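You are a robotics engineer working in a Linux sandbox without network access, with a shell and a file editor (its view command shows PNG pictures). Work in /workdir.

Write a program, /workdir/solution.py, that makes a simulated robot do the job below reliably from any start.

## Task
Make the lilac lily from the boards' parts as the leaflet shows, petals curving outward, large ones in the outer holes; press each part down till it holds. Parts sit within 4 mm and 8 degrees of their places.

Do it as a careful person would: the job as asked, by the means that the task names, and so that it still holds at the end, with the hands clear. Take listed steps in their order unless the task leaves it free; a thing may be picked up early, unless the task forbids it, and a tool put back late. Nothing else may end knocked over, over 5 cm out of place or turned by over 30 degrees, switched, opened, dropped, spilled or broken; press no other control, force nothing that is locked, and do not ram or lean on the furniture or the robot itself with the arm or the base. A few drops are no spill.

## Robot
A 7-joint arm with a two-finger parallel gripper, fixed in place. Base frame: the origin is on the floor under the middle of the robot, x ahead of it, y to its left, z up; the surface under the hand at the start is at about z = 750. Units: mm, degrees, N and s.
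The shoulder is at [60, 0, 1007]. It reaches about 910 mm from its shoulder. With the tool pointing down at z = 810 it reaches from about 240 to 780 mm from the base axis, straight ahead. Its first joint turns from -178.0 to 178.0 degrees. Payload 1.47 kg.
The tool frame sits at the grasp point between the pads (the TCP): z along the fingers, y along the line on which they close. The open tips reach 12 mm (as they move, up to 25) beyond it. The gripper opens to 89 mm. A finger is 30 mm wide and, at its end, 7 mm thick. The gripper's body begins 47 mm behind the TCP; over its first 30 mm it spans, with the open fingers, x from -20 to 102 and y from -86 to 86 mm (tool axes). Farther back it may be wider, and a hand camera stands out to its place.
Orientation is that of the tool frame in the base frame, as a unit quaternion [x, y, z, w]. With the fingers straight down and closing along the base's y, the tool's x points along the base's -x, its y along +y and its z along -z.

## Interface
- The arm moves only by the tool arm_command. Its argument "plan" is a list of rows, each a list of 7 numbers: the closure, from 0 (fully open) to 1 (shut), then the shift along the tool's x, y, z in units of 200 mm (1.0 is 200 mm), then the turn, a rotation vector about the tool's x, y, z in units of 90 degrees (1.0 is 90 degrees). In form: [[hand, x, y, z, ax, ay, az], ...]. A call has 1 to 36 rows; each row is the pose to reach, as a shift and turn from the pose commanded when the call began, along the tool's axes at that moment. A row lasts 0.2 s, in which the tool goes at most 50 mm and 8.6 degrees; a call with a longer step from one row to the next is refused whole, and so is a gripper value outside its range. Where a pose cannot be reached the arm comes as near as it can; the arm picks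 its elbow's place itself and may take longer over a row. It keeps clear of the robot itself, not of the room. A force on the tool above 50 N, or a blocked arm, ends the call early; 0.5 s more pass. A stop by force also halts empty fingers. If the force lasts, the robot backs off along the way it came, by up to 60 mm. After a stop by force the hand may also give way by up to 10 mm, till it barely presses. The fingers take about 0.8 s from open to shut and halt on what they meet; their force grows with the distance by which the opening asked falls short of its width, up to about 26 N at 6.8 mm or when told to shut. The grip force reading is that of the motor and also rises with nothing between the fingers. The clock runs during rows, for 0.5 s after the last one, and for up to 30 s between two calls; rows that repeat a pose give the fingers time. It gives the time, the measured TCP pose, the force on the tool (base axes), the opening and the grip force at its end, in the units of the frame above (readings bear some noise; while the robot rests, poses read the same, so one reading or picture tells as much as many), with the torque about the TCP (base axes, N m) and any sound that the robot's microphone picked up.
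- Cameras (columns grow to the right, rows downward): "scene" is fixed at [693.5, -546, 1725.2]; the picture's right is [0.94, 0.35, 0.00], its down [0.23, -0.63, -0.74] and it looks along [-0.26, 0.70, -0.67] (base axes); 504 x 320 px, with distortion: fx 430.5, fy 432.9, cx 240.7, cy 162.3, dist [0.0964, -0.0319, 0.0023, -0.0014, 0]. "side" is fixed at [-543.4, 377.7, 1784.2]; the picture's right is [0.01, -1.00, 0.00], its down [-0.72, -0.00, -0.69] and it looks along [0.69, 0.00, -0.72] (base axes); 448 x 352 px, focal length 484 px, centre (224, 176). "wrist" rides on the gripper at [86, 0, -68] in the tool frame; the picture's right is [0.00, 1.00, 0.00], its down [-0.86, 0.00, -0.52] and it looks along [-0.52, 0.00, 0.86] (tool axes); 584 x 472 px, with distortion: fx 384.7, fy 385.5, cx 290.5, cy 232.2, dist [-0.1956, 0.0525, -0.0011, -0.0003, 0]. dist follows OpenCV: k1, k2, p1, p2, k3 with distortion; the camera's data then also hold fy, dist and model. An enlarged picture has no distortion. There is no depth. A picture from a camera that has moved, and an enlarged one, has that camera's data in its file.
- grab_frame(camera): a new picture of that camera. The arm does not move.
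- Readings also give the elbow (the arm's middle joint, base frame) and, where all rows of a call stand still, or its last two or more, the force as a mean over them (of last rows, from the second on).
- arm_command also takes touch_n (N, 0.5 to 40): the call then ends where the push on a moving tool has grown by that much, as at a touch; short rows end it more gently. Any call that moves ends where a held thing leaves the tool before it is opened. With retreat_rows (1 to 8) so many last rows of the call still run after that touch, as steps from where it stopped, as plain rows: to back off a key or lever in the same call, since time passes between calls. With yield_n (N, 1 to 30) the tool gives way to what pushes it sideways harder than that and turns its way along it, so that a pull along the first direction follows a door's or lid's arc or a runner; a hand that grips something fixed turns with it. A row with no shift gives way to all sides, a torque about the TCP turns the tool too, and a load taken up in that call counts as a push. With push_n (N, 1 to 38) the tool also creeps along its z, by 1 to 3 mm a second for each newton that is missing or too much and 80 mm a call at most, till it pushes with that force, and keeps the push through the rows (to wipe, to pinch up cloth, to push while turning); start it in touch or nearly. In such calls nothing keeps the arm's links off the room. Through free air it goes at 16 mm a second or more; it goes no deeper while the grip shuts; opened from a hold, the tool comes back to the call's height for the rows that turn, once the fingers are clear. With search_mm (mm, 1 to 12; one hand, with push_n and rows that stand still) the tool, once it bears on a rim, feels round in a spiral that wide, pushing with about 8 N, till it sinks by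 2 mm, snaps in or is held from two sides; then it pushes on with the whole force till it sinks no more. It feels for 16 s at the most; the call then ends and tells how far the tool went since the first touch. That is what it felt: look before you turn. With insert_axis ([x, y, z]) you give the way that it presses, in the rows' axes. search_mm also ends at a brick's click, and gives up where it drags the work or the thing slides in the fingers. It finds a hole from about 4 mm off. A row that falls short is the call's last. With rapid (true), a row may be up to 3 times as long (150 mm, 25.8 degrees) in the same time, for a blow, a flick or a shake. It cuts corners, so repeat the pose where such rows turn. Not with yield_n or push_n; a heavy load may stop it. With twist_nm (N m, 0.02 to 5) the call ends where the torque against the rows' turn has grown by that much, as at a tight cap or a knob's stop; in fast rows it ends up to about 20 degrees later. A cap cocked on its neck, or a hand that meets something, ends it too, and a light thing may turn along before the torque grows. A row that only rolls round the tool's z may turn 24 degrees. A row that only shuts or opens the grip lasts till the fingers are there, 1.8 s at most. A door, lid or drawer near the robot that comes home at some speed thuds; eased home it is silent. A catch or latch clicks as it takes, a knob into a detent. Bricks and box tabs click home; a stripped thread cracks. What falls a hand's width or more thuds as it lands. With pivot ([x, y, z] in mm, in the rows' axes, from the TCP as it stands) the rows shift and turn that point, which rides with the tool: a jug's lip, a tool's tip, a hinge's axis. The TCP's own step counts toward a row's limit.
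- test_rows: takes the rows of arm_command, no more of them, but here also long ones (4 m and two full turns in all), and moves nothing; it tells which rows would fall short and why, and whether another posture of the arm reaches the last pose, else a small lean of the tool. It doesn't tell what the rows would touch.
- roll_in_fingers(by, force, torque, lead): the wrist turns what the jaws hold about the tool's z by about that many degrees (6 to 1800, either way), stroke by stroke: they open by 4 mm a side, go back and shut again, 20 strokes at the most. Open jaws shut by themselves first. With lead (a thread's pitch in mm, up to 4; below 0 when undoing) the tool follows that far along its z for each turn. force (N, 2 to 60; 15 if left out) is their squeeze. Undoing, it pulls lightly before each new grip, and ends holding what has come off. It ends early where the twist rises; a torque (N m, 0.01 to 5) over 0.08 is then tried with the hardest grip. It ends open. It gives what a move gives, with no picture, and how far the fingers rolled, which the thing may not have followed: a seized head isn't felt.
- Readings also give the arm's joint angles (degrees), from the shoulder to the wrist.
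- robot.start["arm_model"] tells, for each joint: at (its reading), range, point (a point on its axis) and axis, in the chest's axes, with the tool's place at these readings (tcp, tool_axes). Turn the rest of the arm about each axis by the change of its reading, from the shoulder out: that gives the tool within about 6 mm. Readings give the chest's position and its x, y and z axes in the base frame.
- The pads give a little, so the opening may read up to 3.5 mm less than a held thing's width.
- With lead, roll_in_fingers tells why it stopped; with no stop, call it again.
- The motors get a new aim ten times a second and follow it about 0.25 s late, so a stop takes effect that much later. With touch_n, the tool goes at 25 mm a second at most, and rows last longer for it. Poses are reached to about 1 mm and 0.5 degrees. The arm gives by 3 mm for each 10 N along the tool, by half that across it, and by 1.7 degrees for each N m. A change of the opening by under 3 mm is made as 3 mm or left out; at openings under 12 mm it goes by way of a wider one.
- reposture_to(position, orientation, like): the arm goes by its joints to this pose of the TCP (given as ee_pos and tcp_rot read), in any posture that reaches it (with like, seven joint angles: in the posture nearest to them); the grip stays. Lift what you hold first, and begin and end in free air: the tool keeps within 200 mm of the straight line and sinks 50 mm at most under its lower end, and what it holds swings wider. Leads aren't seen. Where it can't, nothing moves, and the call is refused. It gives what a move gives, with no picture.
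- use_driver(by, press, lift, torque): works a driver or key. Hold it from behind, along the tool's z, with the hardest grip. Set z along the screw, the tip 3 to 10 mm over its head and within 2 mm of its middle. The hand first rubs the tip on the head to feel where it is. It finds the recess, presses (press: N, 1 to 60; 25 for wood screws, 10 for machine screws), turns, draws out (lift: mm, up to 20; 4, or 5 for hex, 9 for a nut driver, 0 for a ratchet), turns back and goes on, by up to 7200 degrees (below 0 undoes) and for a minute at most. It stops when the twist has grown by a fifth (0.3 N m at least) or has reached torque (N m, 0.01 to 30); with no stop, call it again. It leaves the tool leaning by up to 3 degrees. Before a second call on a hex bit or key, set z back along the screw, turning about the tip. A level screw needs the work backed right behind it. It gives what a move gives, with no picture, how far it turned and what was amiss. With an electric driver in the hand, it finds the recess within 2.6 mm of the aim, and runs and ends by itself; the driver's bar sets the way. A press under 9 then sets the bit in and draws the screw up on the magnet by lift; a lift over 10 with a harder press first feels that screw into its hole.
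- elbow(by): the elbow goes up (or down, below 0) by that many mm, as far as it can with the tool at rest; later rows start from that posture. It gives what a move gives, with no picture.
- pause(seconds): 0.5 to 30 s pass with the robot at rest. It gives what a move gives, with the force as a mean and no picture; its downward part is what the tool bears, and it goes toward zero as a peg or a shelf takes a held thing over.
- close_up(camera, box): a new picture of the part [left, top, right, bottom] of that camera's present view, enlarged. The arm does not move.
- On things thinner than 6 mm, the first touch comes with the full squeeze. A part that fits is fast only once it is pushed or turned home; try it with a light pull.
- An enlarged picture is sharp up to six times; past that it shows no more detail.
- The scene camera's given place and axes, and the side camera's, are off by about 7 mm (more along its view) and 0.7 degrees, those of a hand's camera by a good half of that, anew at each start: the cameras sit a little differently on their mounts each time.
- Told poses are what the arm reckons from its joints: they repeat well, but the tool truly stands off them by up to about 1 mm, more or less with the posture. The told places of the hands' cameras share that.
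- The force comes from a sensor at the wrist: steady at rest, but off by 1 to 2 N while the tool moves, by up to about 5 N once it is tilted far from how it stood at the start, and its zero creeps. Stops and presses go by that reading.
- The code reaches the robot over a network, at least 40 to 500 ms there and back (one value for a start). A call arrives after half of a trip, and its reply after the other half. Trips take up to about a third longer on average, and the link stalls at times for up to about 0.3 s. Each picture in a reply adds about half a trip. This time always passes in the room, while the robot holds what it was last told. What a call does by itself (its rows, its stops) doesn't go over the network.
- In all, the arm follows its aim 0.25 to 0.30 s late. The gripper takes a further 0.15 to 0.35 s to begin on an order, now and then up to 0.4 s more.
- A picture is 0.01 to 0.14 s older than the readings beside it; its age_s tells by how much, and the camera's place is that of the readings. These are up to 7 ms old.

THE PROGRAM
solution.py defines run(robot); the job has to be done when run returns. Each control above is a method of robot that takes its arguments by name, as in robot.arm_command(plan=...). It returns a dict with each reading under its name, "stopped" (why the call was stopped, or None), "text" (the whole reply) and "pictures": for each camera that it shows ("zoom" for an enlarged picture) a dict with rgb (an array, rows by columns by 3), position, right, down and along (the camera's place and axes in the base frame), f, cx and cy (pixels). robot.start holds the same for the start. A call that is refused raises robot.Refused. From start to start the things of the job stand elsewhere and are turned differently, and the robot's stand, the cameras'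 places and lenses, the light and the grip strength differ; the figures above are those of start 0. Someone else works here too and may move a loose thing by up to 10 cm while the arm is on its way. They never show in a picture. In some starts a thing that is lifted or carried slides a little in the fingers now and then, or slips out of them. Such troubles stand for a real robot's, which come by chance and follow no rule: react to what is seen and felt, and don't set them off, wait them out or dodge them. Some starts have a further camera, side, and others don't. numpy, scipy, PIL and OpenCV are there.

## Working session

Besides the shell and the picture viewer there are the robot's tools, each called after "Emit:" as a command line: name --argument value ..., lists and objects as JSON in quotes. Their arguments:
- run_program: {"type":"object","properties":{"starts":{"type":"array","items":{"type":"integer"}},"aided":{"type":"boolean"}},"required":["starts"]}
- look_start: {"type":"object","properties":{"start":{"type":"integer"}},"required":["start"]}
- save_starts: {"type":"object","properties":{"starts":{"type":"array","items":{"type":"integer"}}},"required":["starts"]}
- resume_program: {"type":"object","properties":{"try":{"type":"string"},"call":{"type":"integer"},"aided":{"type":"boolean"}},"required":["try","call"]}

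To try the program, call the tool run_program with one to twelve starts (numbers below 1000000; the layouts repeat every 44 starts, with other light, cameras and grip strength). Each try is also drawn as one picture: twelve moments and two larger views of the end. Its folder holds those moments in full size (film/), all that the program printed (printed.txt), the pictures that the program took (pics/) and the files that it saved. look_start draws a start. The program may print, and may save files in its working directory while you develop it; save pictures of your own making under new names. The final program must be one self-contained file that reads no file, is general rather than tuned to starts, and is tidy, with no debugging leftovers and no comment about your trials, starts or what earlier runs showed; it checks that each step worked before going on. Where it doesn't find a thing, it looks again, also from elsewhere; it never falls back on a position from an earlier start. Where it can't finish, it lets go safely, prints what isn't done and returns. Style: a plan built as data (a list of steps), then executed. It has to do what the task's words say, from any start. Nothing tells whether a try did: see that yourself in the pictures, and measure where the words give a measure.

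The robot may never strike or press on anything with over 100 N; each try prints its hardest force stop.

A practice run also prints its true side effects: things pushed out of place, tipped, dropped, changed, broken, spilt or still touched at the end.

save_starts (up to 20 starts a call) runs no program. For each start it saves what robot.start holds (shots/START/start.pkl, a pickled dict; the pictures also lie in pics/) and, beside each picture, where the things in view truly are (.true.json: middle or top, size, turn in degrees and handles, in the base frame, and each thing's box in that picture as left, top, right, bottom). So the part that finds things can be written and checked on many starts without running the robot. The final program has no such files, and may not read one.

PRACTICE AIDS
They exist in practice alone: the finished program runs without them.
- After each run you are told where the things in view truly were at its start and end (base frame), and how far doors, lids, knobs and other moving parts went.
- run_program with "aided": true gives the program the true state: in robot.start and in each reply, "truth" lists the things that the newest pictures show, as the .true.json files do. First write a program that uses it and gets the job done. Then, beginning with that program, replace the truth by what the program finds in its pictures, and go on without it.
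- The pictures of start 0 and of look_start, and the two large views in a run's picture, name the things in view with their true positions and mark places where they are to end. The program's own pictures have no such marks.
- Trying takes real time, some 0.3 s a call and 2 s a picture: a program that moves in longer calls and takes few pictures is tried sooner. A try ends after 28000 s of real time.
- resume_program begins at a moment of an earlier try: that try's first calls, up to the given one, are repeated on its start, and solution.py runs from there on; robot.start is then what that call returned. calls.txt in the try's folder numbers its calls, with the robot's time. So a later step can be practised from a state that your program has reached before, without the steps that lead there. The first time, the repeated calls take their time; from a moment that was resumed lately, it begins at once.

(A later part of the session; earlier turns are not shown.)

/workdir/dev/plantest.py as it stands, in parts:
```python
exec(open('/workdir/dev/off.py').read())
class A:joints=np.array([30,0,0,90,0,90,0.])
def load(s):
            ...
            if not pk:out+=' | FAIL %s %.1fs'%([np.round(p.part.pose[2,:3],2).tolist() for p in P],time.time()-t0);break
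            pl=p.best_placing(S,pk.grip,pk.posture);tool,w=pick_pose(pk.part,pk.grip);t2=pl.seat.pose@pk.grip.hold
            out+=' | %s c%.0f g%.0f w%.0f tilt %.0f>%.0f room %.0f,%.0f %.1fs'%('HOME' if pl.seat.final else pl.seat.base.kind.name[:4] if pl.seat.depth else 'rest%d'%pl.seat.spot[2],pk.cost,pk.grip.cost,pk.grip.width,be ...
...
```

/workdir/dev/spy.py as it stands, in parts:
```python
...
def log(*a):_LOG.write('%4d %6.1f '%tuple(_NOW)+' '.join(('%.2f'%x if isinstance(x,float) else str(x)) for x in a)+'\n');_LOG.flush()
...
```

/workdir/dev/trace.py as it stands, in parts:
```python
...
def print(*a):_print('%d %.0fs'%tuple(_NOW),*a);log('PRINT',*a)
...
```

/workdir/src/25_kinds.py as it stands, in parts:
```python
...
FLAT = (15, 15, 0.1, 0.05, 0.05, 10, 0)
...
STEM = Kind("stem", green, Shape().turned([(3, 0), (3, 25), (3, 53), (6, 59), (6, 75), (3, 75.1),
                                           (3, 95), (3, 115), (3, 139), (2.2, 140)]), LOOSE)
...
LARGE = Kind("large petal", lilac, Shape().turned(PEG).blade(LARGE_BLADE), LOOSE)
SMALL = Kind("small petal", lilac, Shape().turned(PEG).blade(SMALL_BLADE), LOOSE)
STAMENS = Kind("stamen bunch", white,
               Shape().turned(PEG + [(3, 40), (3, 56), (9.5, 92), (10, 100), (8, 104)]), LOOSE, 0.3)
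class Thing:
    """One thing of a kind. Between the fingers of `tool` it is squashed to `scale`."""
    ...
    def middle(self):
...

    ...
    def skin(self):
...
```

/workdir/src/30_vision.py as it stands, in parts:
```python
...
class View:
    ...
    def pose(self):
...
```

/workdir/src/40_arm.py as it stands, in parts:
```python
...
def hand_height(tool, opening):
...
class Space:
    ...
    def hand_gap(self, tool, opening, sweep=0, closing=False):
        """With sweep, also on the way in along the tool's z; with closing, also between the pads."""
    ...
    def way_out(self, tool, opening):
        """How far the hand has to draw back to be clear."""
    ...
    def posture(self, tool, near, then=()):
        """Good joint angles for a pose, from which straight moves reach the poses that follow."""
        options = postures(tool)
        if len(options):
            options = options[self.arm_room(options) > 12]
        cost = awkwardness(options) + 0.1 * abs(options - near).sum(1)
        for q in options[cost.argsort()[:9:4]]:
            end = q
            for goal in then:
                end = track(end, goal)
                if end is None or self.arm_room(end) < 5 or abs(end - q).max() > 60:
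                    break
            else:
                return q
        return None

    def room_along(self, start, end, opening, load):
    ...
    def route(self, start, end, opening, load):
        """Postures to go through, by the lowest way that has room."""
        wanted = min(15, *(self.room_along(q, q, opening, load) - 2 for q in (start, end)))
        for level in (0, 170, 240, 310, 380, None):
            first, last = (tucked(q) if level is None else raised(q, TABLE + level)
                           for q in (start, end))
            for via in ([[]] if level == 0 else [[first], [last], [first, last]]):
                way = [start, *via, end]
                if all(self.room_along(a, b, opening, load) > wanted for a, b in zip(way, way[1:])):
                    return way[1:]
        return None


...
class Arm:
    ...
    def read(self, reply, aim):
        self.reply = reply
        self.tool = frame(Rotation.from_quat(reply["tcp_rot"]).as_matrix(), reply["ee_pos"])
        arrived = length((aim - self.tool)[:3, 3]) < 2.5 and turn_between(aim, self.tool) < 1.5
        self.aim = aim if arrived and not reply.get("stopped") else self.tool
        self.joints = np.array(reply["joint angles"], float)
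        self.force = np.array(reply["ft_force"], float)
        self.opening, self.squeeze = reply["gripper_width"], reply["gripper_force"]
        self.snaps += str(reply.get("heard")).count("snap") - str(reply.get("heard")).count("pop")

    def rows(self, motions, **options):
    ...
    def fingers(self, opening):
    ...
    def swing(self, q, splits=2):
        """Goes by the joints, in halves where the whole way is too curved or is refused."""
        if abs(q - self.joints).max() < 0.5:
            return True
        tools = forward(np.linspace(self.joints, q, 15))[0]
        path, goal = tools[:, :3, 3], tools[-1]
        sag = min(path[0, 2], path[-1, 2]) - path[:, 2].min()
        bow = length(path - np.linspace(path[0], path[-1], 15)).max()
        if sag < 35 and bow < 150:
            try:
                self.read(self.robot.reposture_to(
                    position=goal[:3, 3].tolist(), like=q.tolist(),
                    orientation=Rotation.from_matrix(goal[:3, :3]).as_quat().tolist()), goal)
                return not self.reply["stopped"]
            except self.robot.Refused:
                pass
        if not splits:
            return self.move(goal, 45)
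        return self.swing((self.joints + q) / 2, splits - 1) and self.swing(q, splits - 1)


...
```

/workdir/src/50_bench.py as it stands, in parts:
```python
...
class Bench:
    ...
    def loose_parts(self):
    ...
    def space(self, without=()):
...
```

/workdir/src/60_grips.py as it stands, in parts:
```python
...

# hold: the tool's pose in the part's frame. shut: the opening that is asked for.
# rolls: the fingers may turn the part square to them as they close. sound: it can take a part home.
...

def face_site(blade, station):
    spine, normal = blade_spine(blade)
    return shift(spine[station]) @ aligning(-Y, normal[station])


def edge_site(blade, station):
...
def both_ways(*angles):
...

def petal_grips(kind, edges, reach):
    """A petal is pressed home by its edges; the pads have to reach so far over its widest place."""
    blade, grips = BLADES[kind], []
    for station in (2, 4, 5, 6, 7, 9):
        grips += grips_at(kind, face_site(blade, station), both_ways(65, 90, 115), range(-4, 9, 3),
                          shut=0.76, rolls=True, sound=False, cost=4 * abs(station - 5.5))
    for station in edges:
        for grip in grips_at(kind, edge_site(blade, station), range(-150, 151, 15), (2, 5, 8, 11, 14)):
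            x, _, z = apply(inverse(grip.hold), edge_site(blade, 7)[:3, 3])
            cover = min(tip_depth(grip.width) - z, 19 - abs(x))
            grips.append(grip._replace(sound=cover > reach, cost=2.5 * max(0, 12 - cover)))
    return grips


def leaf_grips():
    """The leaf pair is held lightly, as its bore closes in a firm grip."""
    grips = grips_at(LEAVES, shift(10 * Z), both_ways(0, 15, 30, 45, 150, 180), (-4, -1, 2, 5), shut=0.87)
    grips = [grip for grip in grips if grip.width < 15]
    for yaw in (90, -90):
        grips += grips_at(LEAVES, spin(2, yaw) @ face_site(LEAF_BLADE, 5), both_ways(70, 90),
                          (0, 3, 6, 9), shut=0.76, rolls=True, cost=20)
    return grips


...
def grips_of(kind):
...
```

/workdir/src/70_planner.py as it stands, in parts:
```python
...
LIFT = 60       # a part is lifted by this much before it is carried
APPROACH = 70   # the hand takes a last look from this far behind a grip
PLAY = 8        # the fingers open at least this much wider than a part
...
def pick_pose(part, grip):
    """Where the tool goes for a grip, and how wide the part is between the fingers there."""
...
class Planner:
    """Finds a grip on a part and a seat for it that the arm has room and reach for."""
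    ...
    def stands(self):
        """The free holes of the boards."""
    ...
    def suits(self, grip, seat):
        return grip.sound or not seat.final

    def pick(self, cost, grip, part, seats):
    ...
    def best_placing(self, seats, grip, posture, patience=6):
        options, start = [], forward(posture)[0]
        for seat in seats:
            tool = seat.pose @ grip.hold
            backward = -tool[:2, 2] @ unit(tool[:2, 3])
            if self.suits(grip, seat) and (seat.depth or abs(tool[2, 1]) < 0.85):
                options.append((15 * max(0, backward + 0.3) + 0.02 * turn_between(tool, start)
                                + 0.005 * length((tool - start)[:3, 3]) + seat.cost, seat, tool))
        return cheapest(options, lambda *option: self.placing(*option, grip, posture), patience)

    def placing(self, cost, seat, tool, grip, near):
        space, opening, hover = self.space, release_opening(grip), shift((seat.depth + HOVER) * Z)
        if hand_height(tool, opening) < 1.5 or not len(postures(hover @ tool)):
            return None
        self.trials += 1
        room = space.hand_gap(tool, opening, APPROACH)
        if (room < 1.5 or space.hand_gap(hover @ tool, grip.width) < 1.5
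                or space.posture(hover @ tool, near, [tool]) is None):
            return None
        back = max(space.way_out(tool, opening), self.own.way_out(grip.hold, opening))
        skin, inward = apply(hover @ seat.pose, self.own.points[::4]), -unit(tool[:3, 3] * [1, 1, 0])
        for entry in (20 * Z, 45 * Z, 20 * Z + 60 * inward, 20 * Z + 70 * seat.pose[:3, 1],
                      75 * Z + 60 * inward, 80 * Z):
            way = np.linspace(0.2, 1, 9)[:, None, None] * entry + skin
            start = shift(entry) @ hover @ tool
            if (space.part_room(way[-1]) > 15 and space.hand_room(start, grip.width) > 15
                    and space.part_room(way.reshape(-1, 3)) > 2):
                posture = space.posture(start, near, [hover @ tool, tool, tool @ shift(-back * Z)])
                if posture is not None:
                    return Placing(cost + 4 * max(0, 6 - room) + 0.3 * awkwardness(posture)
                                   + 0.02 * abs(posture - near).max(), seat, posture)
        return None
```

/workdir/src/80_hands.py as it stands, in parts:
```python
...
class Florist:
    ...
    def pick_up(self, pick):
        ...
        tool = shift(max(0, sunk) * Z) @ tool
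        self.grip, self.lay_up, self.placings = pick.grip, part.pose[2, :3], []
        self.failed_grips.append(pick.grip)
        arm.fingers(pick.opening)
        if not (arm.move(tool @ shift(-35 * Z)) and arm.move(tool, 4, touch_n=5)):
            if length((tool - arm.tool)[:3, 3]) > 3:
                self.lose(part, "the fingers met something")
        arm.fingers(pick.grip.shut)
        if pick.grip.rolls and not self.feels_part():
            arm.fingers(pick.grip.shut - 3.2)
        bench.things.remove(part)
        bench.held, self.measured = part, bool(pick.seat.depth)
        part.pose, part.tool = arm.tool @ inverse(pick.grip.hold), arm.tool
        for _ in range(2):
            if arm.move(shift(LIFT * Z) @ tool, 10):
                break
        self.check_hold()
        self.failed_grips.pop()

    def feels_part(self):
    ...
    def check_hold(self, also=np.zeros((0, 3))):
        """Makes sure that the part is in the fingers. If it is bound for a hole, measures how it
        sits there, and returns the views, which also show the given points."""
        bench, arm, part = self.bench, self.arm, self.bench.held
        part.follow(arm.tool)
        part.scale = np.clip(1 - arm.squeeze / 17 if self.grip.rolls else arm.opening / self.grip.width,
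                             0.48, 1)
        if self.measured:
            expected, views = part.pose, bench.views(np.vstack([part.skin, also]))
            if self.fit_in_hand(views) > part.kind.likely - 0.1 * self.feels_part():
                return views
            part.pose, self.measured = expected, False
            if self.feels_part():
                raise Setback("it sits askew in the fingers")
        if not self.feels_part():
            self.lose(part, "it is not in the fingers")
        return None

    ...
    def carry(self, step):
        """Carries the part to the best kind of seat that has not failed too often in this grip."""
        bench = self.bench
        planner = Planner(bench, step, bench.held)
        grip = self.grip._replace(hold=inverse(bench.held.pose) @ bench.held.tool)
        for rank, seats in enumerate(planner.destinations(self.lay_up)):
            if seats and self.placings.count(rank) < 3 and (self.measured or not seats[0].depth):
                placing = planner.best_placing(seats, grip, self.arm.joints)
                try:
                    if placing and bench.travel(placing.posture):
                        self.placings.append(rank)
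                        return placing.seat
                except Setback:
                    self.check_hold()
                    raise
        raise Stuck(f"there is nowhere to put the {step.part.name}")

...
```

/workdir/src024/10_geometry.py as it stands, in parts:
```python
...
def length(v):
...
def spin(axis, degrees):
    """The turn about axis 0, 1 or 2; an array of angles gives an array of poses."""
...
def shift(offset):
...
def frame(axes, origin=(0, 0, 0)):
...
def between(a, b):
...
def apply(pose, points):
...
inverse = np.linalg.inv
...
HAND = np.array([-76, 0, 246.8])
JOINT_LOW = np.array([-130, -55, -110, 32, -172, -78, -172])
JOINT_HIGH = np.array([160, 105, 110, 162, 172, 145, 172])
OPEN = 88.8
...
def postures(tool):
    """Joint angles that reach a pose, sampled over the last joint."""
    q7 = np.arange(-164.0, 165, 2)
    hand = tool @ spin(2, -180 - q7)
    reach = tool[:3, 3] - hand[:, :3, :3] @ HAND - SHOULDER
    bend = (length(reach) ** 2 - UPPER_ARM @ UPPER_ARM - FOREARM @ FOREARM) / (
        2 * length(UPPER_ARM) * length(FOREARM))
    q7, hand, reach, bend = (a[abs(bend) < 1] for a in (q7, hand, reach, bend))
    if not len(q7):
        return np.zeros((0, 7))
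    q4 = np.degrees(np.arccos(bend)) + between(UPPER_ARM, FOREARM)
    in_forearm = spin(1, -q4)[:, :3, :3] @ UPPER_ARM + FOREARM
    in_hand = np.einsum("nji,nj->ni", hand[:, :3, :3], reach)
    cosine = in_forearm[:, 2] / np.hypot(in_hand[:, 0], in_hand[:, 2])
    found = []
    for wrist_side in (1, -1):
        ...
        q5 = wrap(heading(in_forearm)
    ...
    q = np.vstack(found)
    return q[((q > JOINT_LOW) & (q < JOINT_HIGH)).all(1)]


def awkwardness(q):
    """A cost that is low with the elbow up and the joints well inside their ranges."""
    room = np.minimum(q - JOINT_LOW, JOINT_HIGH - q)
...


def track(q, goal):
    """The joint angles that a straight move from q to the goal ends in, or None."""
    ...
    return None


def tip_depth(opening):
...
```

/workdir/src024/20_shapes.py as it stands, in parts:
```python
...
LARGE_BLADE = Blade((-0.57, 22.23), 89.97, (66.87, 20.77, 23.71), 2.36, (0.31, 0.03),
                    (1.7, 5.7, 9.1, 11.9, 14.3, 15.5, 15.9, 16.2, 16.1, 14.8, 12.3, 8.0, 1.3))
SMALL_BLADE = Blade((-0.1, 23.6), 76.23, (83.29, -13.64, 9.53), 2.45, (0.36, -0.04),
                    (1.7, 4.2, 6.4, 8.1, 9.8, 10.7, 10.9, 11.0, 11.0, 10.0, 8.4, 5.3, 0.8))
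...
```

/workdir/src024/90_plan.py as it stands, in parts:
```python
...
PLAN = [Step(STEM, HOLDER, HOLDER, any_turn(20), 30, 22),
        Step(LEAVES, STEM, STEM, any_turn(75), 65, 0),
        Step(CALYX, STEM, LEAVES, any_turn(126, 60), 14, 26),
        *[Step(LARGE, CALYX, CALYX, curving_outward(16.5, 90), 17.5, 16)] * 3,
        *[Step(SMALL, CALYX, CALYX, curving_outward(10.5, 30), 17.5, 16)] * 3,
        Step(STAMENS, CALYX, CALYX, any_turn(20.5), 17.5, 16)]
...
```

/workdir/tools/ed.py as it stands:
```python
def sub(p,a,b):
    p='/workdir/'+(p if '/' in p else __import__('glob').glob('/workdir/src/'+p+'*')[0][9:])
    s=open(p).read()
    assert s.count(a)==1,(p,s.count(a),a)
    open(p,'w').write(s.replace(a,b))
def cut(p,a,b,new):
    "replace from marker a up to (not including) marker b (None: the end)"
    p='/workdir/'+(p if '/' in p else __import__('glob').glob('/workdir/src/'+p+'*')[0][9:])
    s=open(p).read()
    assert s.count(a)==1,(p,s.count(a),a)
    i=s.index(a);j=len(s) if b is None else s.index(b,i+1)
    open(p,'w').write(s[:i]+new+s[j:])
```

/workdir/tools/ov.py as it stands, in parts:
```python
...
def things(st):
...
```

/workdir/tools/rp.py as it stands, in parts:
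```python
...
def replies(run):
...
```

```bash
cd /workdir && OMP_NUM_THREADS=1 python - <<'E'
exec(open('/workdir/dev/off.py').read())
import glob,re
np.set_printoptions(precision=0)
for d in sorted(glob.glob('runs/02[56]_start*')):
    R=replies(d[5:]);o=[]
    C=[l.split() for l in open(d+'/calls.txt')]
    for i,(nm,kw,r) in enumerate(R):
        if nm=='reposture_to' and R[i-1][0]=='reposture_to':
            dq=abs(np.array(r['joint angles'])-R[i-1][2]['joint angles']);o.append((dq.max(),r['time_s']-R[i-1][2]['time_s'],r['gripper_force']>.3))
    print(d[5:],' '.join('%.0f:%.1f%s'%(a,b,'H'*h) for a,b,h in sorted(o)))
print(open(d+'/calls.txt').read()[:600])
E
```

```text
025_start0 6:0.9H 8:1.0 12:1.0H 12:1.2H 14:1.0H 30:1.4 31:1.4 38:1.8H 45:1.7 45:1.7H 46:1.9H 46:1.7H 47:1.7H 62:2.0 62:2.0 66:2.1H 66:2.2H 67:2.1H 72:2.2H 80:2.8H
025_start13 3:0.9 8:1.0 10:1.0 28:1.3H 46:1.7 52:2.0H 52:2.0H 79:2.3 89:2.9H 90:2.5H 90:2.6H 93:2.6H 96:2.7
025_start17 8:1.0H 9:1.1 10:1.1 10:1.1H 11:1.0H 11:1.1 20:1.2H 65:2.1 68:2.2 71:2.3H 76:2.3H 81:2.5 85:2.7H 105:2.9 161:4.0 213:6.4H
025_start23 6:0.9H 9:1.0 9:1.0 12:1.1H 22:1.3H 22:1.3H 25:1.3H 26:1.5H 28:1.4H 49:1.8H 56:2.0H 58:2.7 71:2.2H 83:2.4 83:2.4 93:2.7H 111:3.1H 112:3.1H 200:5.3H 230:5.3
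026_start0 5:0.9H 28:1.5H 32:1.4H 36:1.4H 42:2.4 42:1.6H 48:1.7H 48:1.8H 58:2.0H 78:2.3 88:3.0H 92:2.8H 108:3.2H 108:3.1H 123:3.4H
026_start13 8:0.9 28:1.4H 29:1.4H 41:1.7H 41:1.6H 82:2.4H 94:2.6H 94:2.6H 104:2.9 131:3.4
026_start17 8:1.1H 9:1.2H 17:1.2H 25:1.4H 30:1.4H 44:1.7H 45:1.7H 49:2.0H 53:2.0H 68:2.2 68:2.2 69:2.2 84:2.8 94:3.1H
026_start23 14:1.1 15:1.2 17:1.2H 24:1.2H 24:1.4H 25:1.3H 31:1.5 43:2.2H 46:1.7H 46:1.7H 51:2.6 57:2.0H 60:1.9H 62:2.5 79:2.3 87:2.6 87:2.5 88:2.5 95:2.7 96:2.7 102:2.8 110:3.2H 111:3.0H
1 3.4 s reposture_to
2 3.5 s close_up
3 5.2 s reposture_to
4 5.3 s close_up
5 6.9 s reposture_to
6 7.0 s close_up
7 10.0 s reposture_to
8 10.1 s close_up
9 12.7 s reposture_to
10 12.8 s close_up
11 16.5 s reposture_to
12 16.6 s close_up
13 16.7 s close_up
14 16.8 s close_up
15 17.0 s close_up
16 17.1 s close_up
17 20.2 s reposture_to
18 20.3 s close_up
19 23.7 s reposture_to
20 23.8 s close_up
21 26.6 s reposture_to
22 26.6 s close_up
23 26.8 s close_up
24 27.0 s close_up
25 27.1 s close_up
26 27.3 s close_up
27 42.1 s reposture_to
28 44.7 s reposture_to
29 44.8 s close_up
30 45.0 s close_up
3
```

```bash
cd /workdir && python - <<'E'
import re,glob
for d in sorted(glob.glob('runs/026_start*')):
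    L=[re.sub(r' +',' ',l).replace('[ ','[').replace(' ]',']').strip() for l in open(d+'/log.txt')]
    stand=False
    for i,l in enumerate(L):
        if '> line_up' in l:stand='9.5] final' in l;o=''
        if not stand:continue
        if 'fit fit_in_hand' in l and 'h ' not in o:o=re.sub(r'@\[.*?\]| yaw.*','',l.split('in_hand')[1])
        if 'fit line_up' in l:o+=' B'+l.split()[4]
        if '< lower' in l:o+=' | h '+l.split()[-1]+' '+re.search(r'F \[.*?\]',L[i-1])[0]
        if 'search_mm' in l:o+=' S'+re.search(r'F \[.*?\]',l)[0]
        if '< insert' in l:o+=' '+l.split('insert')[1]
        if '< inspect' in l or 'PRINT' in l:print(d[14:],l.split()[0],o,l.split(' ',3)[3][:45]);stand=False
E
```

```text
0 90  0.68 sc 0.83 small petal err[-1.7 1. 1.1] tilt 4/6 B0.51 | h 7.1 F [0.5 -0.5 -0.1]  [1. -0.3 6.8] | h 3.3 F [0.7 -0.3 -0.2] inspect False [0.5 -4.6 6.5 -5. -2.1 -23.5] u
0 130  0.77 sc 0.90 large petal err[0.6 -0.5 1.] tilt 4/5 B0.43 | h 12.7 F [1.1 -0.9 2.7] SF [1.3 0.3 5.4]  [-0.8 3.3 1.2] | h 2.7 F [2.4 -2. 6.] inspect False [1.1 -0.3 0.5 -3.4 -4.6 16.4] u
0 187  0.55 sc 0.80 large petal err[1.5 -1. 2.7] tilt 7/7 B0.50 it could not be lined up
0 199  0.39 sc 0.77 large petal err[1.7 -0.6 2.] tilt 7/6 B0.49 | h 15.6 F [-0.2 0. 3.4] SF [0.3 -0.5 5.1] it did not find the hole
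0 252  0.64 sc 0.59 small petal err[0.5 1.1 0.8] tilt 9/11 B0.48 | h 7.3 F [0.7 -0.2 0.]  [-0.2 -0. 7.2] | h 2.9 F [0.5 -0.1 -0.1] inspect True [-0.9 -1.1 0.4 -6.5 0.3 13.5] up
13 62  0.74 sc 0.57 large petal err[-2.4 0.2 1.7] tilt 15/17 B0.87 | h 18.8 F [0.5 -0.3 -0.2] SF [0.4 -0.9 0.8]  [0.4 0.6 4.1] | h 3.7 F [0.5 -0.6 1.7] inspect True [1.3 -2.1 1.2 -4.8 -4.3 9.8] up 
13 97  0.73 sc 0.49 small petal err[-0.9 -0.8 0.8] tilt 12/15 B0.70 | h 7.4 F [0.8 -0.5 0.]  [-0.4 -0.3 7.1] | h 2.5 F [0.7 -0.5 0.] inspect True [1.4 -1.1 0.2 -5.9 -2.2 22.9] up
13 123  0.73 sc 0.49 large petal err[2.2 -0.3 -0.1] tilt 23/26 B0.91 | h 11.3 F [1.5 -0.5 1.] SF [-1.2 2.3 5.6] it did not find the hole
13 140  0.68 sc 0.49 large petal err[0.7 -0.8 -0.6] tilt 21/25 B0.24 | h 14.7 F [0.9 -0.7 1.] SF [1.7 -0.7 2.4] it did not find the hole
13 161  0.78 sc 0.49 large petal err[1.6 -0.8 -1.1] tilt 21/27 B0.48 | h 7.8 F [0.5 0. 0.5]  [0.4 0.1 7.9] | h 6.2 F [-0.1 -0.3 1.3] inspect False [-5.6 -7. 0.5 -5.6 1.8 -5.] up 
13 201  0.66 sc 0.86 small petal err[-0.8 0.5 0.] tilt 3/5 B0.44 | h 16.3 F [-0.5 1.5 1.7] SF [-2.1 0.1 7.] it is not in the fingers
17 112  0.69 sc 0.68 small petal err[0.9 -2.7 0.1] tilt 9/21 B0.24 | h 13.4 F [-1.1 0.5 1.9] SF [-1.1 1.6 4.5]  [3.3 2.7 -7.3] | h 2.6 F [-0.7 0.7 0.6] inspect False [2.4 -0.8 -1.9 2. -11.7 -16.3] 
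17 230  0.68 sc 0.54 small petal err[2.1 -1.8 -2.9] tilt 15/15 B0.44 | h 7.3 F [-1.4 0.9 0.5]  [0.1 2.2 7.6] | h 2.8 F [-0.7 1.2 0.5] inspect True [-0.7 -1. -0.4 -5.6 2.4 2.7] up 
17 286  0.90 sc 0.71 small petal err[-0.2 -0.6 0.] tilt 9/9 B0.48 | h 8.0 F [-0.3 0.2 -1.3]  [0.1 0.7 8.3] | h 2.7 F [-0.5 -0.1 -0.6] inspect True [0.6 0.8 -0.8 -5.1 -3.3 13.7] up
23 58  0.85 sc 0.55 large petal err[-0.2 1.1 -0.2] tilt 16/14 B0.71 | h 7.5 F [0.2 -0.3 0.]  [-0.5 0.3 7.2] | h 5.4 F [0.3 -0.5 0.1] inspect True [0.3 -1.1 0.4 -6. -0.9 9.5] up [
23 90  0.84 sc 0.64 small petal err[-0.9 -0.4 0.6] tilt 9/10 B0.68 | h 7.9 F [0.1 -0.5 -0.1]  [0.4 -0. 8.3] | h 3.4 F [-0.1 -0.7 0.] inspect True [-0.1 -1.5 0.2 -6.1 0.3 -0.3] up
23 139  0.16 sc 0.48 small petal err[-1.5 -16.3 -15.6] tilt 5/44 it sits askew in the fingers
23 188  0.86 sc 0.61 small petal err[-0.8 1.1 0.5] tilt 13/12 B0.62 | h 7.2 F [0.4 -0.6 0.]  [0.6 0.3 7.2] | h 2.9 F [0.2 -0.9 0.9] inspect True [-0.1 -0.4 0.3 -5.1 -0.4 -1.7] u
```

```bash
cd /workdir && python tools/lg.py 026_start0 20 260 v | grep 'board@' | cut -c1-140; python tools/ov.py 3 0.9 026_start0:107-109,230-232
```

```text
26 fit find_again 0.09 [0 0.1 0 0 0 0.4] stem board@[564 200.1 750] err[-8 -0.9 -0] tilt 0/0 yaw -52/-52
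26 fit find_again 0.11 [-2.4 2.9 0 0 0 0.1] stem board@[561.7 203 750] err[-10.3 2 -0] tilt 0/0 yaw -51/-52
26 fit find_again 0.24 [3.2 -1.4 0 0 0 0.2] stem board@[575.2 198.6 750] err[3.2 -2.4 0] tilt 0/0 yaw -51/-52
26 fit find_again 0.11 [0.3 -0.1 0 0 0 -0.5] board@[184.4 511.9 750] err[-2.6 -9.1 -0] tilt 0/0 yaw -40/-42
26 fit find_again 0.12 [2.6 -1.4 0 0 0 -1] board@[187.1 510.4 750] err[0.1 -10.6 0] tilt 0/0 yaw -41/-42
26 fit find_again 0.12 [-3 0.4 0 0 0 2.4] board@[180.8 520.6 750] err[-6.2 -0.4 -0] tilt 0/0 yaw -38/-42
52 fit inspect 0.00 [0 0 0 0 0 -0] board@[186.6 521.6 750.4] err[-1.4 2.6 0.4] tilt 0/0 yaw -42/-41
70 fit line_up 0.51 [0.3 -0.9 -0.2 0 0 0.6] board@[186 520 750] err[-1.1 1.7 0.2] tilt 0/0 yaw -41/-41
82 fit inspect 0.51 [-0.2 -0.5 0.1 0 0 -0.3] board@[186.7 520.2 750.3] err[-1.3 1.2 0.3] tilt 0/0 yaw -42/-41
90 fit find_again 0.65 [0.8 -0.7 0 0 0 0.2] board@[187.5 519.5 750.4] err[-0.5 0.5 0.4] tilt 0/0 yaw -41/-41
109 fit line_up 0.43 [-0.4 0.2 0.2 0 0 0.3] board@[187 519 750] err[-0.9 0.7 0.6] tilt 0/0 yaw -41/-41
122 fit inspect 0.44 [-1.2 1.2 0.1 0 0 -0] board@[185.8 520.9 750.7] err[-0.2 -1.1 0.7] tilt 0/0 yaw -41/-42
130 fit find_again 0.52 [0.2 1.1 -0.4 0 0 -0.3] board@[186.1 521.9 750.3] err[0 -0.1 0.3] tilt 0/0 yaw -41/-42
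130 fit find_again 0.51 [0 0.1 0 0 0 -0] board@[186.1 522 750.3] err[0.1 0 0.3] tilt 0/0 yaw -42/-42
130 fit find_again 0.50 [2.1 2 0 0 0 -0] board@[186.1 522 750] err[0.1 0 0] tilt 0/0 yaw -42/-42
154 fit inspect 0.14 [0.3 0.4 -0.1 0 0 1.3] board@[186.3 522.4 750.2] err[0.2 0.5 0.2] tilt 0/0 yaw -40/-42
174 fit line_up 0.46 [0.4 0.6 0.2 0 0 0] board@[186 523 750] err[-0.4 -1 0.4] tilt 0/0 yaw -40/-41
178 fit line_up 0.41 [-0.6 0 0.1 0 0 -0.1] board@[186 523 750] err[0 -0.9 0.5] tilt 0/0 yaw -40/-40
182 fit line_up 0.45 [-0.9 0 0.2 0 0 0.1] board@[185 523 750] err[0.1 -0.9 0.7] tilt 0/0 yaw -40/-40
186 fit line_up 0.50 [-0.3 -0.1 0.1 0 0 0.1] board@[184 522 750] err[-0.1 -1.1 0.8] tilt 0/0 yaw -40/-40
192 fit line_up 0.49 [-0.4 0.5 0 0 0 0.2] board@[184 523 750] err[-0.5 -0.6 0.9] tilt 0/0 yaw -40/-40
214 fit inspect 0.56 [0.1 0.1 0 0 0 -0.4] board@[184.6 523.5 750.9] err[-0.4 -0.5 0.9] tilt 0/0 yaw -40/-40
232 fit line_up 0.48 [-0.2 0.4 -0.2 0 0 -0.1] board@[184 523 750] err[-0.5 -0.1 0.7] tilt 0/0 yaw -40/-40
244 fit inspect 0.49 [0.1 0 -0.1 0 0 -0] board@[184.6 523.9 750.7] err[-0.4 -0.1 0.7] tilt 0/0 yaw -40/-40
252 fit find_again 0.50 [0.2 0.4 -0.4 0 0 0] board@[184.9 524.2 750.3] err[-0.2 0.2 0.3] tilt 0/0 yaw -40/-40
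252 fit find_again 0.50 [0 0 -0.1 0 0 -0] board@[184.9 524.2 750.2] err[-0.1 0.3 0.2] tilt 0/0 yaw -40/-40
252 fit find_again 0.50 [-3.1 0.2 0 0 0 -0] board@[184.9 524.2 750] err[-0.1 0.2 -0] tilt 0/0 yaw -40/-40
```

View /workdir/view/m.png

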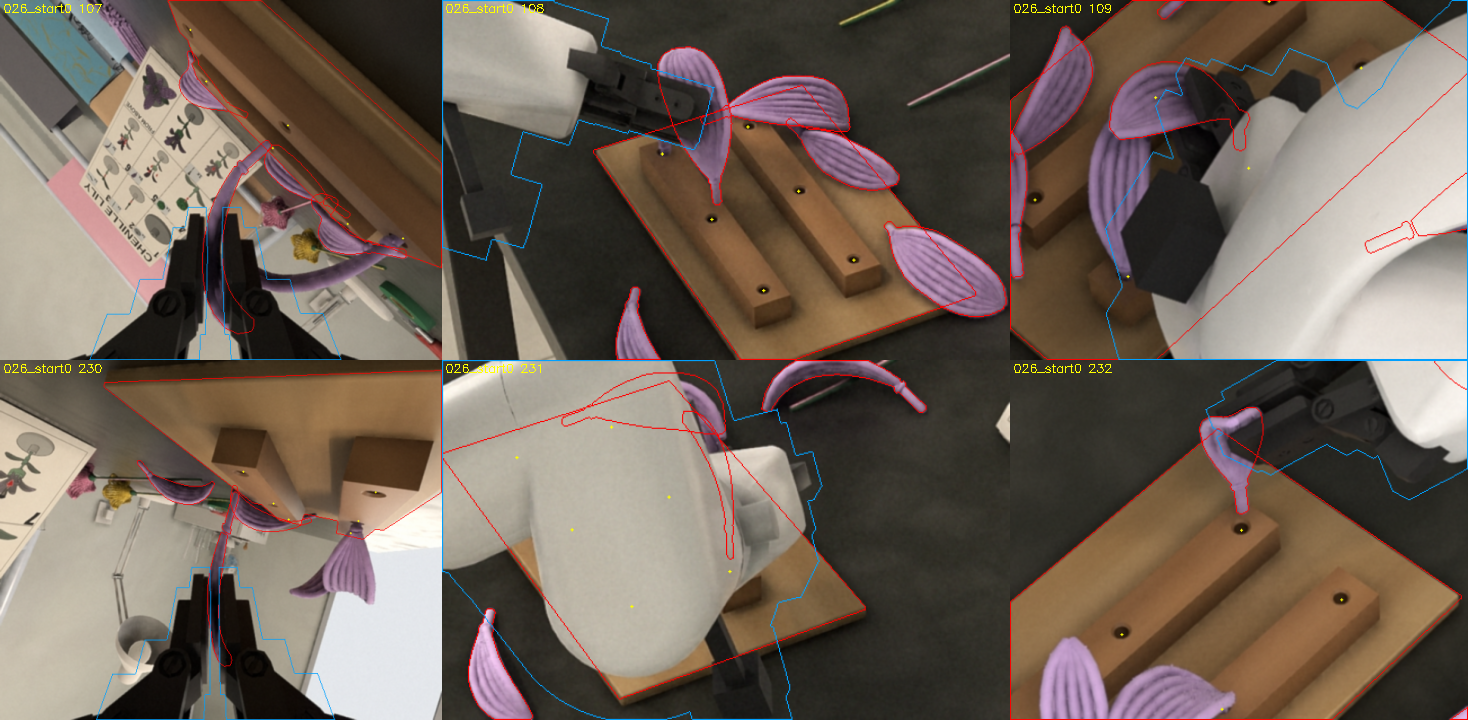

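```bash
cd /workdir
PYTHONPATH=tools python - <<'E'
from ed import *
sub('10',"JOINT_LOW = np.array([-130, -55, -110, 32, -172, -78, -172])\nJOINT_HIGH = np.array([160, 105, 110, 162, 172, 145, 172])",
 "JOINT_LOW = np.array([-130, -55, -100, 32, -150, 8, -172])\nJOINT_HIGH = np.array([160, 105, 100, 162, 150, 145, 172])")
cut('60',"# hold: the tool's pose","def face_site",'''# hold: the tool's pose in the part's frame. lead: the same from its foot, once it is squeezed.
# shut: the opening that is asked for. rolls: the fingers turn the part square to them as they close.
# serves: the most that it is good for.
Grip = namedtuple("Grip", "hold lead width shut rolls serves cost")
MOVE, STAND, HOME = range(3)
BLADES = {LARGE: LARGE_BLADE, SMALL: SMALL_BLADE}
FLATTEST = 0.48


def between_pads(points, tool, opening):
    """Those points, in the tool frame, that the pads would close on."""
    local = apply(inverse(tool), points)
    behind_tips = tip_depth(opening) - local[:, 2]
    return local[(abs(local[:, 0]) < 15) & (behind_tips > 0) & (behind_tips < 38)]


def grips_at(kind, site, leans, depths, shut=0.0, rolls=False, serves=HOME, cost=0):
    """Grips that close along a site's y, lean from its -z and reach beyond it by the depths."""
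    grips = []
    for lean, depth, flip in product(leans, depths, (0, 180)):
        tool = site @ spin(1, 180 + lean) @ spin(2, flip) @ shift((depth - tip_depth(16)) * Z)
        across = between_pads(kind.shape.skin, tool @ shift(rolls * (19 - depth) * Z), 16)[:, 1]
        width = np.ptp(across)
        hold = tool @ shift([0, across.min() + width / 2, tip_depth(16) - tip_depth(width)])
        lead = inverse(Thing(kind, np.eye(4), hold, FLATTEST).foot) @ hold
        grips.append(Grip(hold, lead, width, shut * width, rolls, serves,
                          cost + 1.5 * (max(depths) - depth)))
    return grips


''')
cut('60',"def petal_grips","def leaf_grips",'''def petal_grips(kind, edges, reach):
    """A petal is pressed home by its edges; the pads have to reach so far over its widest place."""
    blade, grips = BLADES[kind], []
    for station in (3, 4, 5, 6, 7, 9):
        depths = [depth for depth in range(-6, 9, 2) if depth + blade.widths[station] > 7]
        grips += grips_at(kind, face_site(blade, station), both_ways(55, 65, 75, 90, 115), depths,
                          rolls=True, serves=STAND if station < 9 else MOVE, cost=4 * abs(station - 5))
    for station in edges:
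        for grip in grips_at(kind, edge_site(blade, station), range(-150, 151, 15), (2, 5, 8, 11, 14)):
            x, _, z = apply(inverse(grip.hold), edge_site(blade, 7)[:3, 3])
            cover = min(tip_depth(grip.width) - z, 19 - abs(x))
            grips.append(grip._replace(serves=HOME if cover > reach else STAND,
                                       cost=2.5 * max(0, 12 - cover)))
    return grips


''')
sub('60',"(0, 3, 6, 9), shut=0.76,","(0, 3, 6, 9), shut=0.55,")
sub('70',"""        return grip.sound or not seat.final
""","""        return grip.serves >= (HOME if seat.final else STAND if seat.depth else MOVE)
""")
sub('70',"tool = seat.pose @ grip.hold","tool = seat.pose @ grip.lead")
sub('70',"self.own.way_out(grip.hold, opening)","self.own.way_out(grip.lead, opening)")
sub('80',"grip = self.grip._replace(hold=inverse(bench.held.pose) @ bench.held.tool)","grip = self.grip._replace(lead=self.hold)")
sub('80',"""        if pick.grip.rolls and not self.feels_part():
            arm.fingers(pick.grip.shut - 3.2)
""","""        arm.rows(np.zeros((3, 6)))
""")
sub('80',"""np.clip(1 - arm.squeeze / 17 if self.grip.rolls else arm.opening / self.grip.width,
                             0.48, 1)""","np.clip(arm.opening / self.grip.width, FLATTEST, 1)")
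sub('40',"wanted = min(15, *(self.room_along(q, q, opening, load) - 2 for q in (start, end)))","wanted = np.clip(min(self.room_along(q, q, opening, load) for q in (start, end)) - 2, 1, 15)")
sub('dev/plantest.py',"pl.seat.pose@pk.grip.hold","pl.seat.pose@pk.grip.lead")
E
(OMP_NUM_THREADS=1 timeout 550 python dev/plantest.py 0 17 4 6 10 > /tmp/a.txt 2>&1 &  OMP_NUM_THREADS=1 timeout 550 python dev/plantest.py 13 23 24 7 28 19 > /tmp/b.txt 2>&1; wait); cat /tmp/a.txt /tmp/b.txt | sed -E 's/ [0-9.]+s//g; s/ room//g; s/ tilt//g' | cut -c1-200
```

```text
== 0 holder at 527
large | peta c59 g0 w13 41>59 3,6 | HOME c13 g0 w37 0>0 20,20
large | stem c107 g19 w13 38>69 4,4 | HOME c18 g0 w37 0>0 20,20
large | peta c142 g23 w11 17>76 7,2 | HOME c18 g0 w37 0>0 20,20
small | peta c52 g13 w11 30>55 9,7 | HOME c48 g10 w27 30>30 20,2
small | peta c53 g9 w12 34>55 2,9 | HOME c56 g10 w27 30>30 20,2
small | peta c56 g6 w12 31>55 20,11 | HOME c64 g30 w27 0>0 20,2
== 17 holder at 452
large | HOME c14 g0 w37 3>0 20,20
large | peta c61 g0 w13 31>59 18,6 | HOME c12 g0 w37 0>0 20,20
large | peta c100 g19 w12 18>67 2,9 | HOME c15 g0 w37 0>0 20,20
small | peta c57 g6 w12 31>55 6,11 | HOME c53 g17 w27 15>15 20,2
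small | peta c69 g15 w12 26>55 2,15 | HOME c57 g10 w27 30>30 20,2
small | FAIL [[-0.61, -0.73, 0.3]]
== 4 holder at 703
leaf  | FAIL [[-0.0, -0.01, 1.0]]
large | HOME c23 g0 w37 4>0 20,20
large | stem c67 g14 w12 20>57 2,6 | HOME c10 g0 w37 0>0 20,20
large | rest1 c48 g30 w35 17>17 3,8 | stem c102 g8 w11 6>76 20,5 | HOME c21 g0 w37 15>15 20,20
small | peta c48 g4 w11 22>55 6,4 | HOME c57 g25 w27 0>0 20,2
small | peta c102 g14 w9 3>75 2,3 | HOME c57 g10 w27 30>30 20,2
small | peta c149 g46 w26 15>90 4,14 | HOME c63 g30 w27 0>0 20,2
stame | HOME c28 g0 w20 14>15 20,3
== 6 holder at 613
large | stem c62 g4 w13 36>58 14,8 | HOME c11 g0 w37 0>0 20,20
large | peta c91 g7 w13 27>58 3,2 | HOME c18 g0 w37 0>0 20,20
large | rest1 c43 g23 w37 14>14 15,5 | stem c57 g8 w12 26>57 20,4 | HOME c11 g0 w37 0>0 20,20
small | peta c57 g6 w12 31>55 18,6 | HOME c57 g25 w27 0>0 20,2
small | stem c88 g23 w12 30>66 3,8 | HOME c51 g10 w27 30>30 20,2
small | FAIL [[-0.65, -0.73, 0.21]]
== 10 holder at 529
large | peta c48 g16 w37 21>30 2,20 | HOME c12 g0 w37 0>0 20,20
large | stem c65 g4 w13 29>58 20,6 | HOME c12 g0 w37 0>0 20,20
large | peta c75 g8 w15 38>63 2,8 | HOME c28 g0 w37 0>0 20,20
small | peta c55 g9 w12 27>55 2,13 | HOME c52 g17 w27 15>15 20,2
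small | peta c53 g9 w12 32>55 13,7 | HOME c54 g10 w27 30>30 20,2
small | peta c89 g4 w10 18>65 16,8 | HOME c60 g30 w27 0>0 20,2
== 13 holder at 622
large | HOME c17 g0 w37 4>0 14,20
large | peta c62 g0 w13 21>59 6,6 | HOME c15 g0 w37 0>0 20,20
large | peta c95 g16 w12 19>67 2,9 | HOME c13 g0 w37 0>0 20,20
small | peta c62 g6 w12 32>55 10,11 | HOME c52 g17 w27 15>15 20,2
small | stem c74 g19 w11 24>66 2,5 | HOME c56 g21 w27 15>15 20,2
small | stem c150 g23 w11 19>90 2,6 | HOME c61 g30 w27 0>0 20,2
== 23 holder at 451
large | peta c64 g12 w13 33>59 2,7 | HOME c11 g0 w37 0>0 20,20
large | rest1 c51 g14 w11 14>34 2,5 | stem c52 g4 w13 28>58 15,6 | HOME c13 g0 w37 0>0 16,20
large | rest12 c57 g0 w12 29>42 15,8 | stem c51 g4 w13 28>58 20,6 | HOME c14 g0 w37 0>0 13,20
small | stem c53 g0 w12 0>55 8,12 | HOME c51 g17 w27 15>15 11,2
small | peta c58 g6 w12 33>55 20,11 | HOME c65 g30 w27 0>0 20,2
small | FAIL [[-0.97, -0.16, 0.2]]
== 24 holder at 631
large | HOME c16 g0 w37 3>0 14,20
large | HOME c16 g0 w37 4>0 20,20
large | stem c50 g4 w13 29>58 20,6 | HOME c22 g0 w37 30>30 18,15
small | HOME c62 g17 w27 13>15 20,2
small | stem c142 g23 w11 5>90 3,6 | HOME c54 g16 w27 30>30 20,3
small | rest12 c107 g25 w13 19>41 4,11 | stem c72 g6 w12 31>55 20,15 | HOME c66 g34 w27 15>15 20,2
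== 7 holder at 706
leaf  | FAIL [[-0.0, 0.06, 1.0]]
large | stem c53 g4 w13 33>58 5,6 | HOME c9 g0 w37 0>0 20,20
large | stem c58 g8 w12 26>57 20,3 | HOME c18 g0 w37 0>0 20,20
large | peta c65 g9 w13 20>59 3,9 | HOME c25 g1 w37 15>15 20,20
small | peta c52 g9 w12 32>55 5,7 | HOME c51 g17 w27 15>15 20,2
small | stem c51 g10 w11 29>55 20,12 | HOME c55 g10 w27 30>30 20,2
small | rest1 c53 g30 w27 16>16 2,5 | stem c54 g6 w12 31>55 20,15 | HOME c56 g32 w27 0>0 20,2
== 28 holder at 562
large | HOME c13 g0 w37 4>0 20,20
large | stem c53 g4 w13 27>58 16,6 | HOME c11 g0 w37 0>0 20,20
large | FAIL []
small | stem c71 g8 w10 20>55 3,6 | HOME c49 g10 w27 30>30 20,2
small | peta c69 g12 w12 25>55 2,7 | HOME c55 g10 w27 30>30 20,2
small | FAIL [[-0.83, -0.52, 0.21]]
== 19 holder at 429
large | HOME c20 g0 w37 4>0 17,20
large | HOME c24 g0 w37 3>0 20,20
large | stem c60 g4 w13 34>58 10,8 | HOME c12 g0 w37 0>0 10,20
small | peta c66 g9 w12 24>55 2,12 | HOME c60 g25 w27 0>0 20,2
small | FAIL [[-0.49, -0.81, 0.33], [-0.98, -0.17, 0.05]]
small | FAIL [[-0.49, -0.81, 0.33], [-0.98, -0.17, 0.05]]
```

```bash
cd /workdir && PYTHONPATH=tools python - <<'E'
from ed import *
sub('10',"[-130, -55, -100, 32, -150, 8, -172]","[-130, -55, -100, 32, -172, -78, -172]")
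sub('10',"[160, 105, 100, 162, 150, 145, 172]","[160, 105, 100, 162, 172, 145, 172]")
sub('10','''    return q[((q > JOINT_LOW) & (q < JOINT_HIGH)).all(1)]
''','''    return q[((q > JOINT_LOW) & (q < JOINT_HIGH)).all(1) & (abs(q[:, 5]) > 8)]
''')
cut('10','''    """A cost that is low with''',"def track",'''    """A cost that is low with the elbow up, the wrist bent down and the joints well inside their ranges."""
    room = np.minimum(q - JOINT_LOW, JOINT_HIGH - q)
    return (0.5 * abs(q[..., 2]) + 0.1 * abs(q[..., 4]) + 2 * (22 - q[..., 5]).clip(0, 30)
            + (18 - room).clip(0).sum(-1))


''')
E
cat > dev/why.py <<'E'
exec(open('/workdir/dev/plantest.py').read().split("if __name__")[0])
from collections import Counter
def why(b,part):
    P=Planner(b,PLAN[3],part);C=Counter()
    for g in grips_of(part.kind):
        t=part.pose@g.hold
        if between(t[:3,2],-Z)>65 or not(g.rolls or abs(t[2,1])<.7):continue
        tool,w=pick_pose(part,g);o=w+PLAY;k='F' if g.rolls else 'E'
        if min(hand_height(tool,o),hand_height(tool,.7*g.width))<1.5:C[k+'table']+=1
        elif P.space.hand_gap(tool,o,APPROACH,closing=True)<1.5 or P.space.hand_gap(tool,.7*g.width)<1.5:C[k+'others']+=1
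        elif P.own.hand_gap(inverse(part.pose)@tool,o)<1.5:C[k+'own']+=1
        elif P.space.posture(tool@shift(-APPROACH*Z),A.joints,[tool,shift(LIFT*Z)@tool]) is None:C[k+'ik']+=1
        else:C[k+'OK']+=1
    return C
if __name__=='__main__':
  for s in sys.argv[1:]:
    b=load(s);all_=list(b.things)
    for p in b.loose_parts():
        if p.kind in (STEM,STAMENS):continue
        b.things=[t for t in all_ if t is p or t.kind.freedom is FLAT];C=why(b,p)
        if C['FOK']+C['EOK']<12:print(s,p.kind.name,p.middle,'r %.0f'%length(p.middle[:2]),'on board',apply(inverse(b.things[0].pose),p.middle),'up',100*p.pose[2,:3],'low %.1f'%p.skin[:,2].min(),dict(C))
E
(OMP_NUM_THREADS=1 python dev/why.py 0 17 4 6 10 & OMP_NUM_THREADS=1 python dev/why.py 13 23 24 7 28 19; wait) | sed -E "s/ +/ /g; s/'//g"
```

```text
17 small petal [321.5 78.8 762. ] r 331 on board [111. -63.8 11.8] up [-60.9 -73.4 30.1] low 750.8 {Fothers: 284, Ftable: 42, Etable: 320}
4 large petal [341.7 563.2 763.3] r 659 on board [-129.4 108. 13.2] up [ -0. 72.8 -68.6] low 750.0 {Etable: 274, Eothers: 22, EOK: 4}
4 small petal [304.9 305.7 758.6] r 432 on board [ 19.7 -105.1 8.5] up [ 0.7 96.8 -25.1] low 749.6 {Etable: 310, EOK: 10}
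4 small petal [284.5 457.9 765.5] r 539 on board [-99.3 -8. 15.3] up [-81.9 -50. 28.2] low 753.2 {Fothers: 336, FOK: 8, Ftable: 6}
4 leaf pair [882.9 77.2 765.5] r 886 on board [597.7 123. 15.2] up [ -0. -1.3 100. ] low 750.3 {Eik: 32, Etable: 8}
6 small petal [316. 293.9 765.2] r 432 on board [82.8 15.4 15.2] up [-64.7 -73.4 20.5] low 751.2 {Fothers: 285, Ftable: 29, Etable: 274, Eothers: 6}
13 small petal [267.9 319.5 765.4] r 417 on board [ 99.4 -62.7 15.2] up [-61.2 -76.5 20.2] low 750.5 {Fothers: 276, Ftable: 34, FOK: 4, Etable: 268, Eothers: 12}
23 leaf pair [ 462.3 -504.9 760.9] r 685 on board [628.8 56.1 10.1] up [ 0.1 -97. 24.3] low 750.5 {FOK: 6, Ftable: 12, Fik: 4, Fothers: 10}
24 small petal [200.3 337.1 761.5] r 392 on board [ 80. -90.7 11.5] up [ 38.1 90.7 -18. ] low 749.3 {Ftable: 51, Fothers: 41, FOK: 4, Etable: 318, Eothers: 2}
24 small petal [ 76.7 501. 759.3] r 507 on board [-122.8 -58.1 9.3] up [-83.6 -50.9 20.4] low 749.1 {Fothers: 217, Ftable: 125, FOK: 8}
24 leaf pair [649.1 220.5 765.6] r 686 on board [484.3 136.4 15.5] up [ 0. -0.2 100. ] low 750.5 {Eothers: 24, Etable: 8, EOK: 8}
7 small petal [230.3 356.5 759. ] r 424 on board [ 44.8 -107.9 9. ] up [ 2.6 97. -24.2] low 749.8 {Etable: 310, Eothers: 8, EOK: 2}
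7 leaf pair [631.4 149.7 772.2] r 649 on board [471.4 39.3 22.2] up [-0.1 5.6 99.8] low 756.8 {Eothers: 40}
28 small petal [176.1 413.3 768.1] r 449 on board [-15.9 -18.3 18.1] up [-83. -51.8 20.8] low 757.9 {Fothers: 340, Ftable: 10}
19 small petal [251. 75.1 762.8] r 262 on board [ 14.2 -84.2 12.8] up [-49. -80.7 33. ] low 750.8 {Fothers: 188, Ftable: 46, FOK: 10, Etable: 302, Eothers: 18}
```

```bash
cd /workdir && python tools/tr.py '019*' '020*' '021*' '022*' '023*' '024*' | grep '==\|^[0-9]* leaf' | cut -c1-250; python - <<'E'
import json,glob,numpy as np
for s in range(30):
    T={}
    for f in glob.glob(f'/workdir/shots/{s}/pics/*.true.json'):
        j=json.load(open(f))
        for t in (j if isinstance(j,list) else j['things']):T[t['name']]=t
    b=T.get('stem board');o=[]
    for k in ('green leaf pair','green lily calyx'):
        l=T.get(k)
        if not(b and l):o.append('?');continue
        a=np.radians(b['yaw']);d=np.subtract(l['centre'],b['centre']);o.append('(%4.0f,%4.0f) z%.0f t%2.0f y%4.0f r%.0f'%(d[0]*np.cos(a)+d[1]*np.sin(a),-d[0]*np.sin(a)+d[1]*np.cos(a),l['centre'][2],l['tilt'],(l['yaw']-b['yaw']+90)%180-90,np.hypot(*l['centre'][:2])))
    print(s,*o,sep=' | ')
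E
```

```text
== 019_start0
0 | (  72,  57) z770 t 0 y -27 r685 | ( -55,-119) z769 t 0 y -77 r476
1 | ? | ?
2 | (  68,  60) z770 t 0 y -53 r644 | ( -86, -42) z777 t 0 y  73 r481
3 | (  90,  40) z770 t 0 y -36 r701 | (-169,  25) z769 t 0 y  28 r595
4 | (  96, 129) z762 t 0 y -29 r885 | (   3,  -0) z777 t 0 y -43 r727
5 | ( 162, -14) z762 t 0 y  85 r716 | (  -7,  73) z777 t 0 y -22 r698
6 | ? | ?
7 | ? | ?
8 | (  -5, -68) z770 t 0 y  67 r563 | (-201, -29) z769 t 0 y -61 r482
9 | ? | ?
10 | ( 182, -63) z762 t 0 y -81 r579 | (-136, -65) z769 t50 y  79 r384
11 | (  -6, 107) z762 t 0 y  -5 r715 | (  85,  31) z777 t 0 y -27 r701
12 | ? | ?
13 | (  -7,  71) z770 t 0 y -62 r705 | (-153, -42) z773 t90 y  88 r525
14 | ( -87,-146) z762 t 0 y   7 r507 | (  49,  10) z777 t 0 y -85 r714
15 | ? | ?
16 | ? | ?
17 | ? | ?
18 | ? | ?
19 | (  63,  68) z770 t 0 y -60 r674 | (  -1,-124) z769 t 0 y  71 r489
20 | ? | ?
21 | (  26, 112) z762 t 0 y  77 r724 | ( -28,  68) z777 t 0 y  70 r667
22 | ? | ?
23 | ( 141,  47) z760 t77 y  74 r684 | ( -48,-103) z769 t 0 y   2 r443
24 | ( -12,  86) z762 t 0 y  11 r686 | ( 141,  86) z769 t 0 y  74 r765
25 | ? | ?
26 | ( -22, -48) z770 t 0 y   1 r523 | ( 167, 125) z769 t 0 y  37 r771
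27 | ( 172,   8) z762 t 0 y -89 r605 | ( -14, 133) z769 t 0 y  76 r600
28 | (  20,  67) z770 t 0 y -77 r663 | ( -43, -39) z777 t 0 y -89 r549
29 | (  93, 111) z762 t 0 y -35 r642 | ( -48, 152) z769 t 0 y -30 r608Traceback (most recent call last):
  File "/workdir/tools/tr.py", line 31, in <module>
    elif t.startswith('< inspect'):o+=' => '+t.split()[2][0]+' up[%s]'%I(re.search(r'up \[(.*?)\]',t)[1])
                                                                         ~~~~~~~~~~~~~~~~~~~~~~~~~~~~^^^
TypeError: 'NoneType' object is not subscriptable
```

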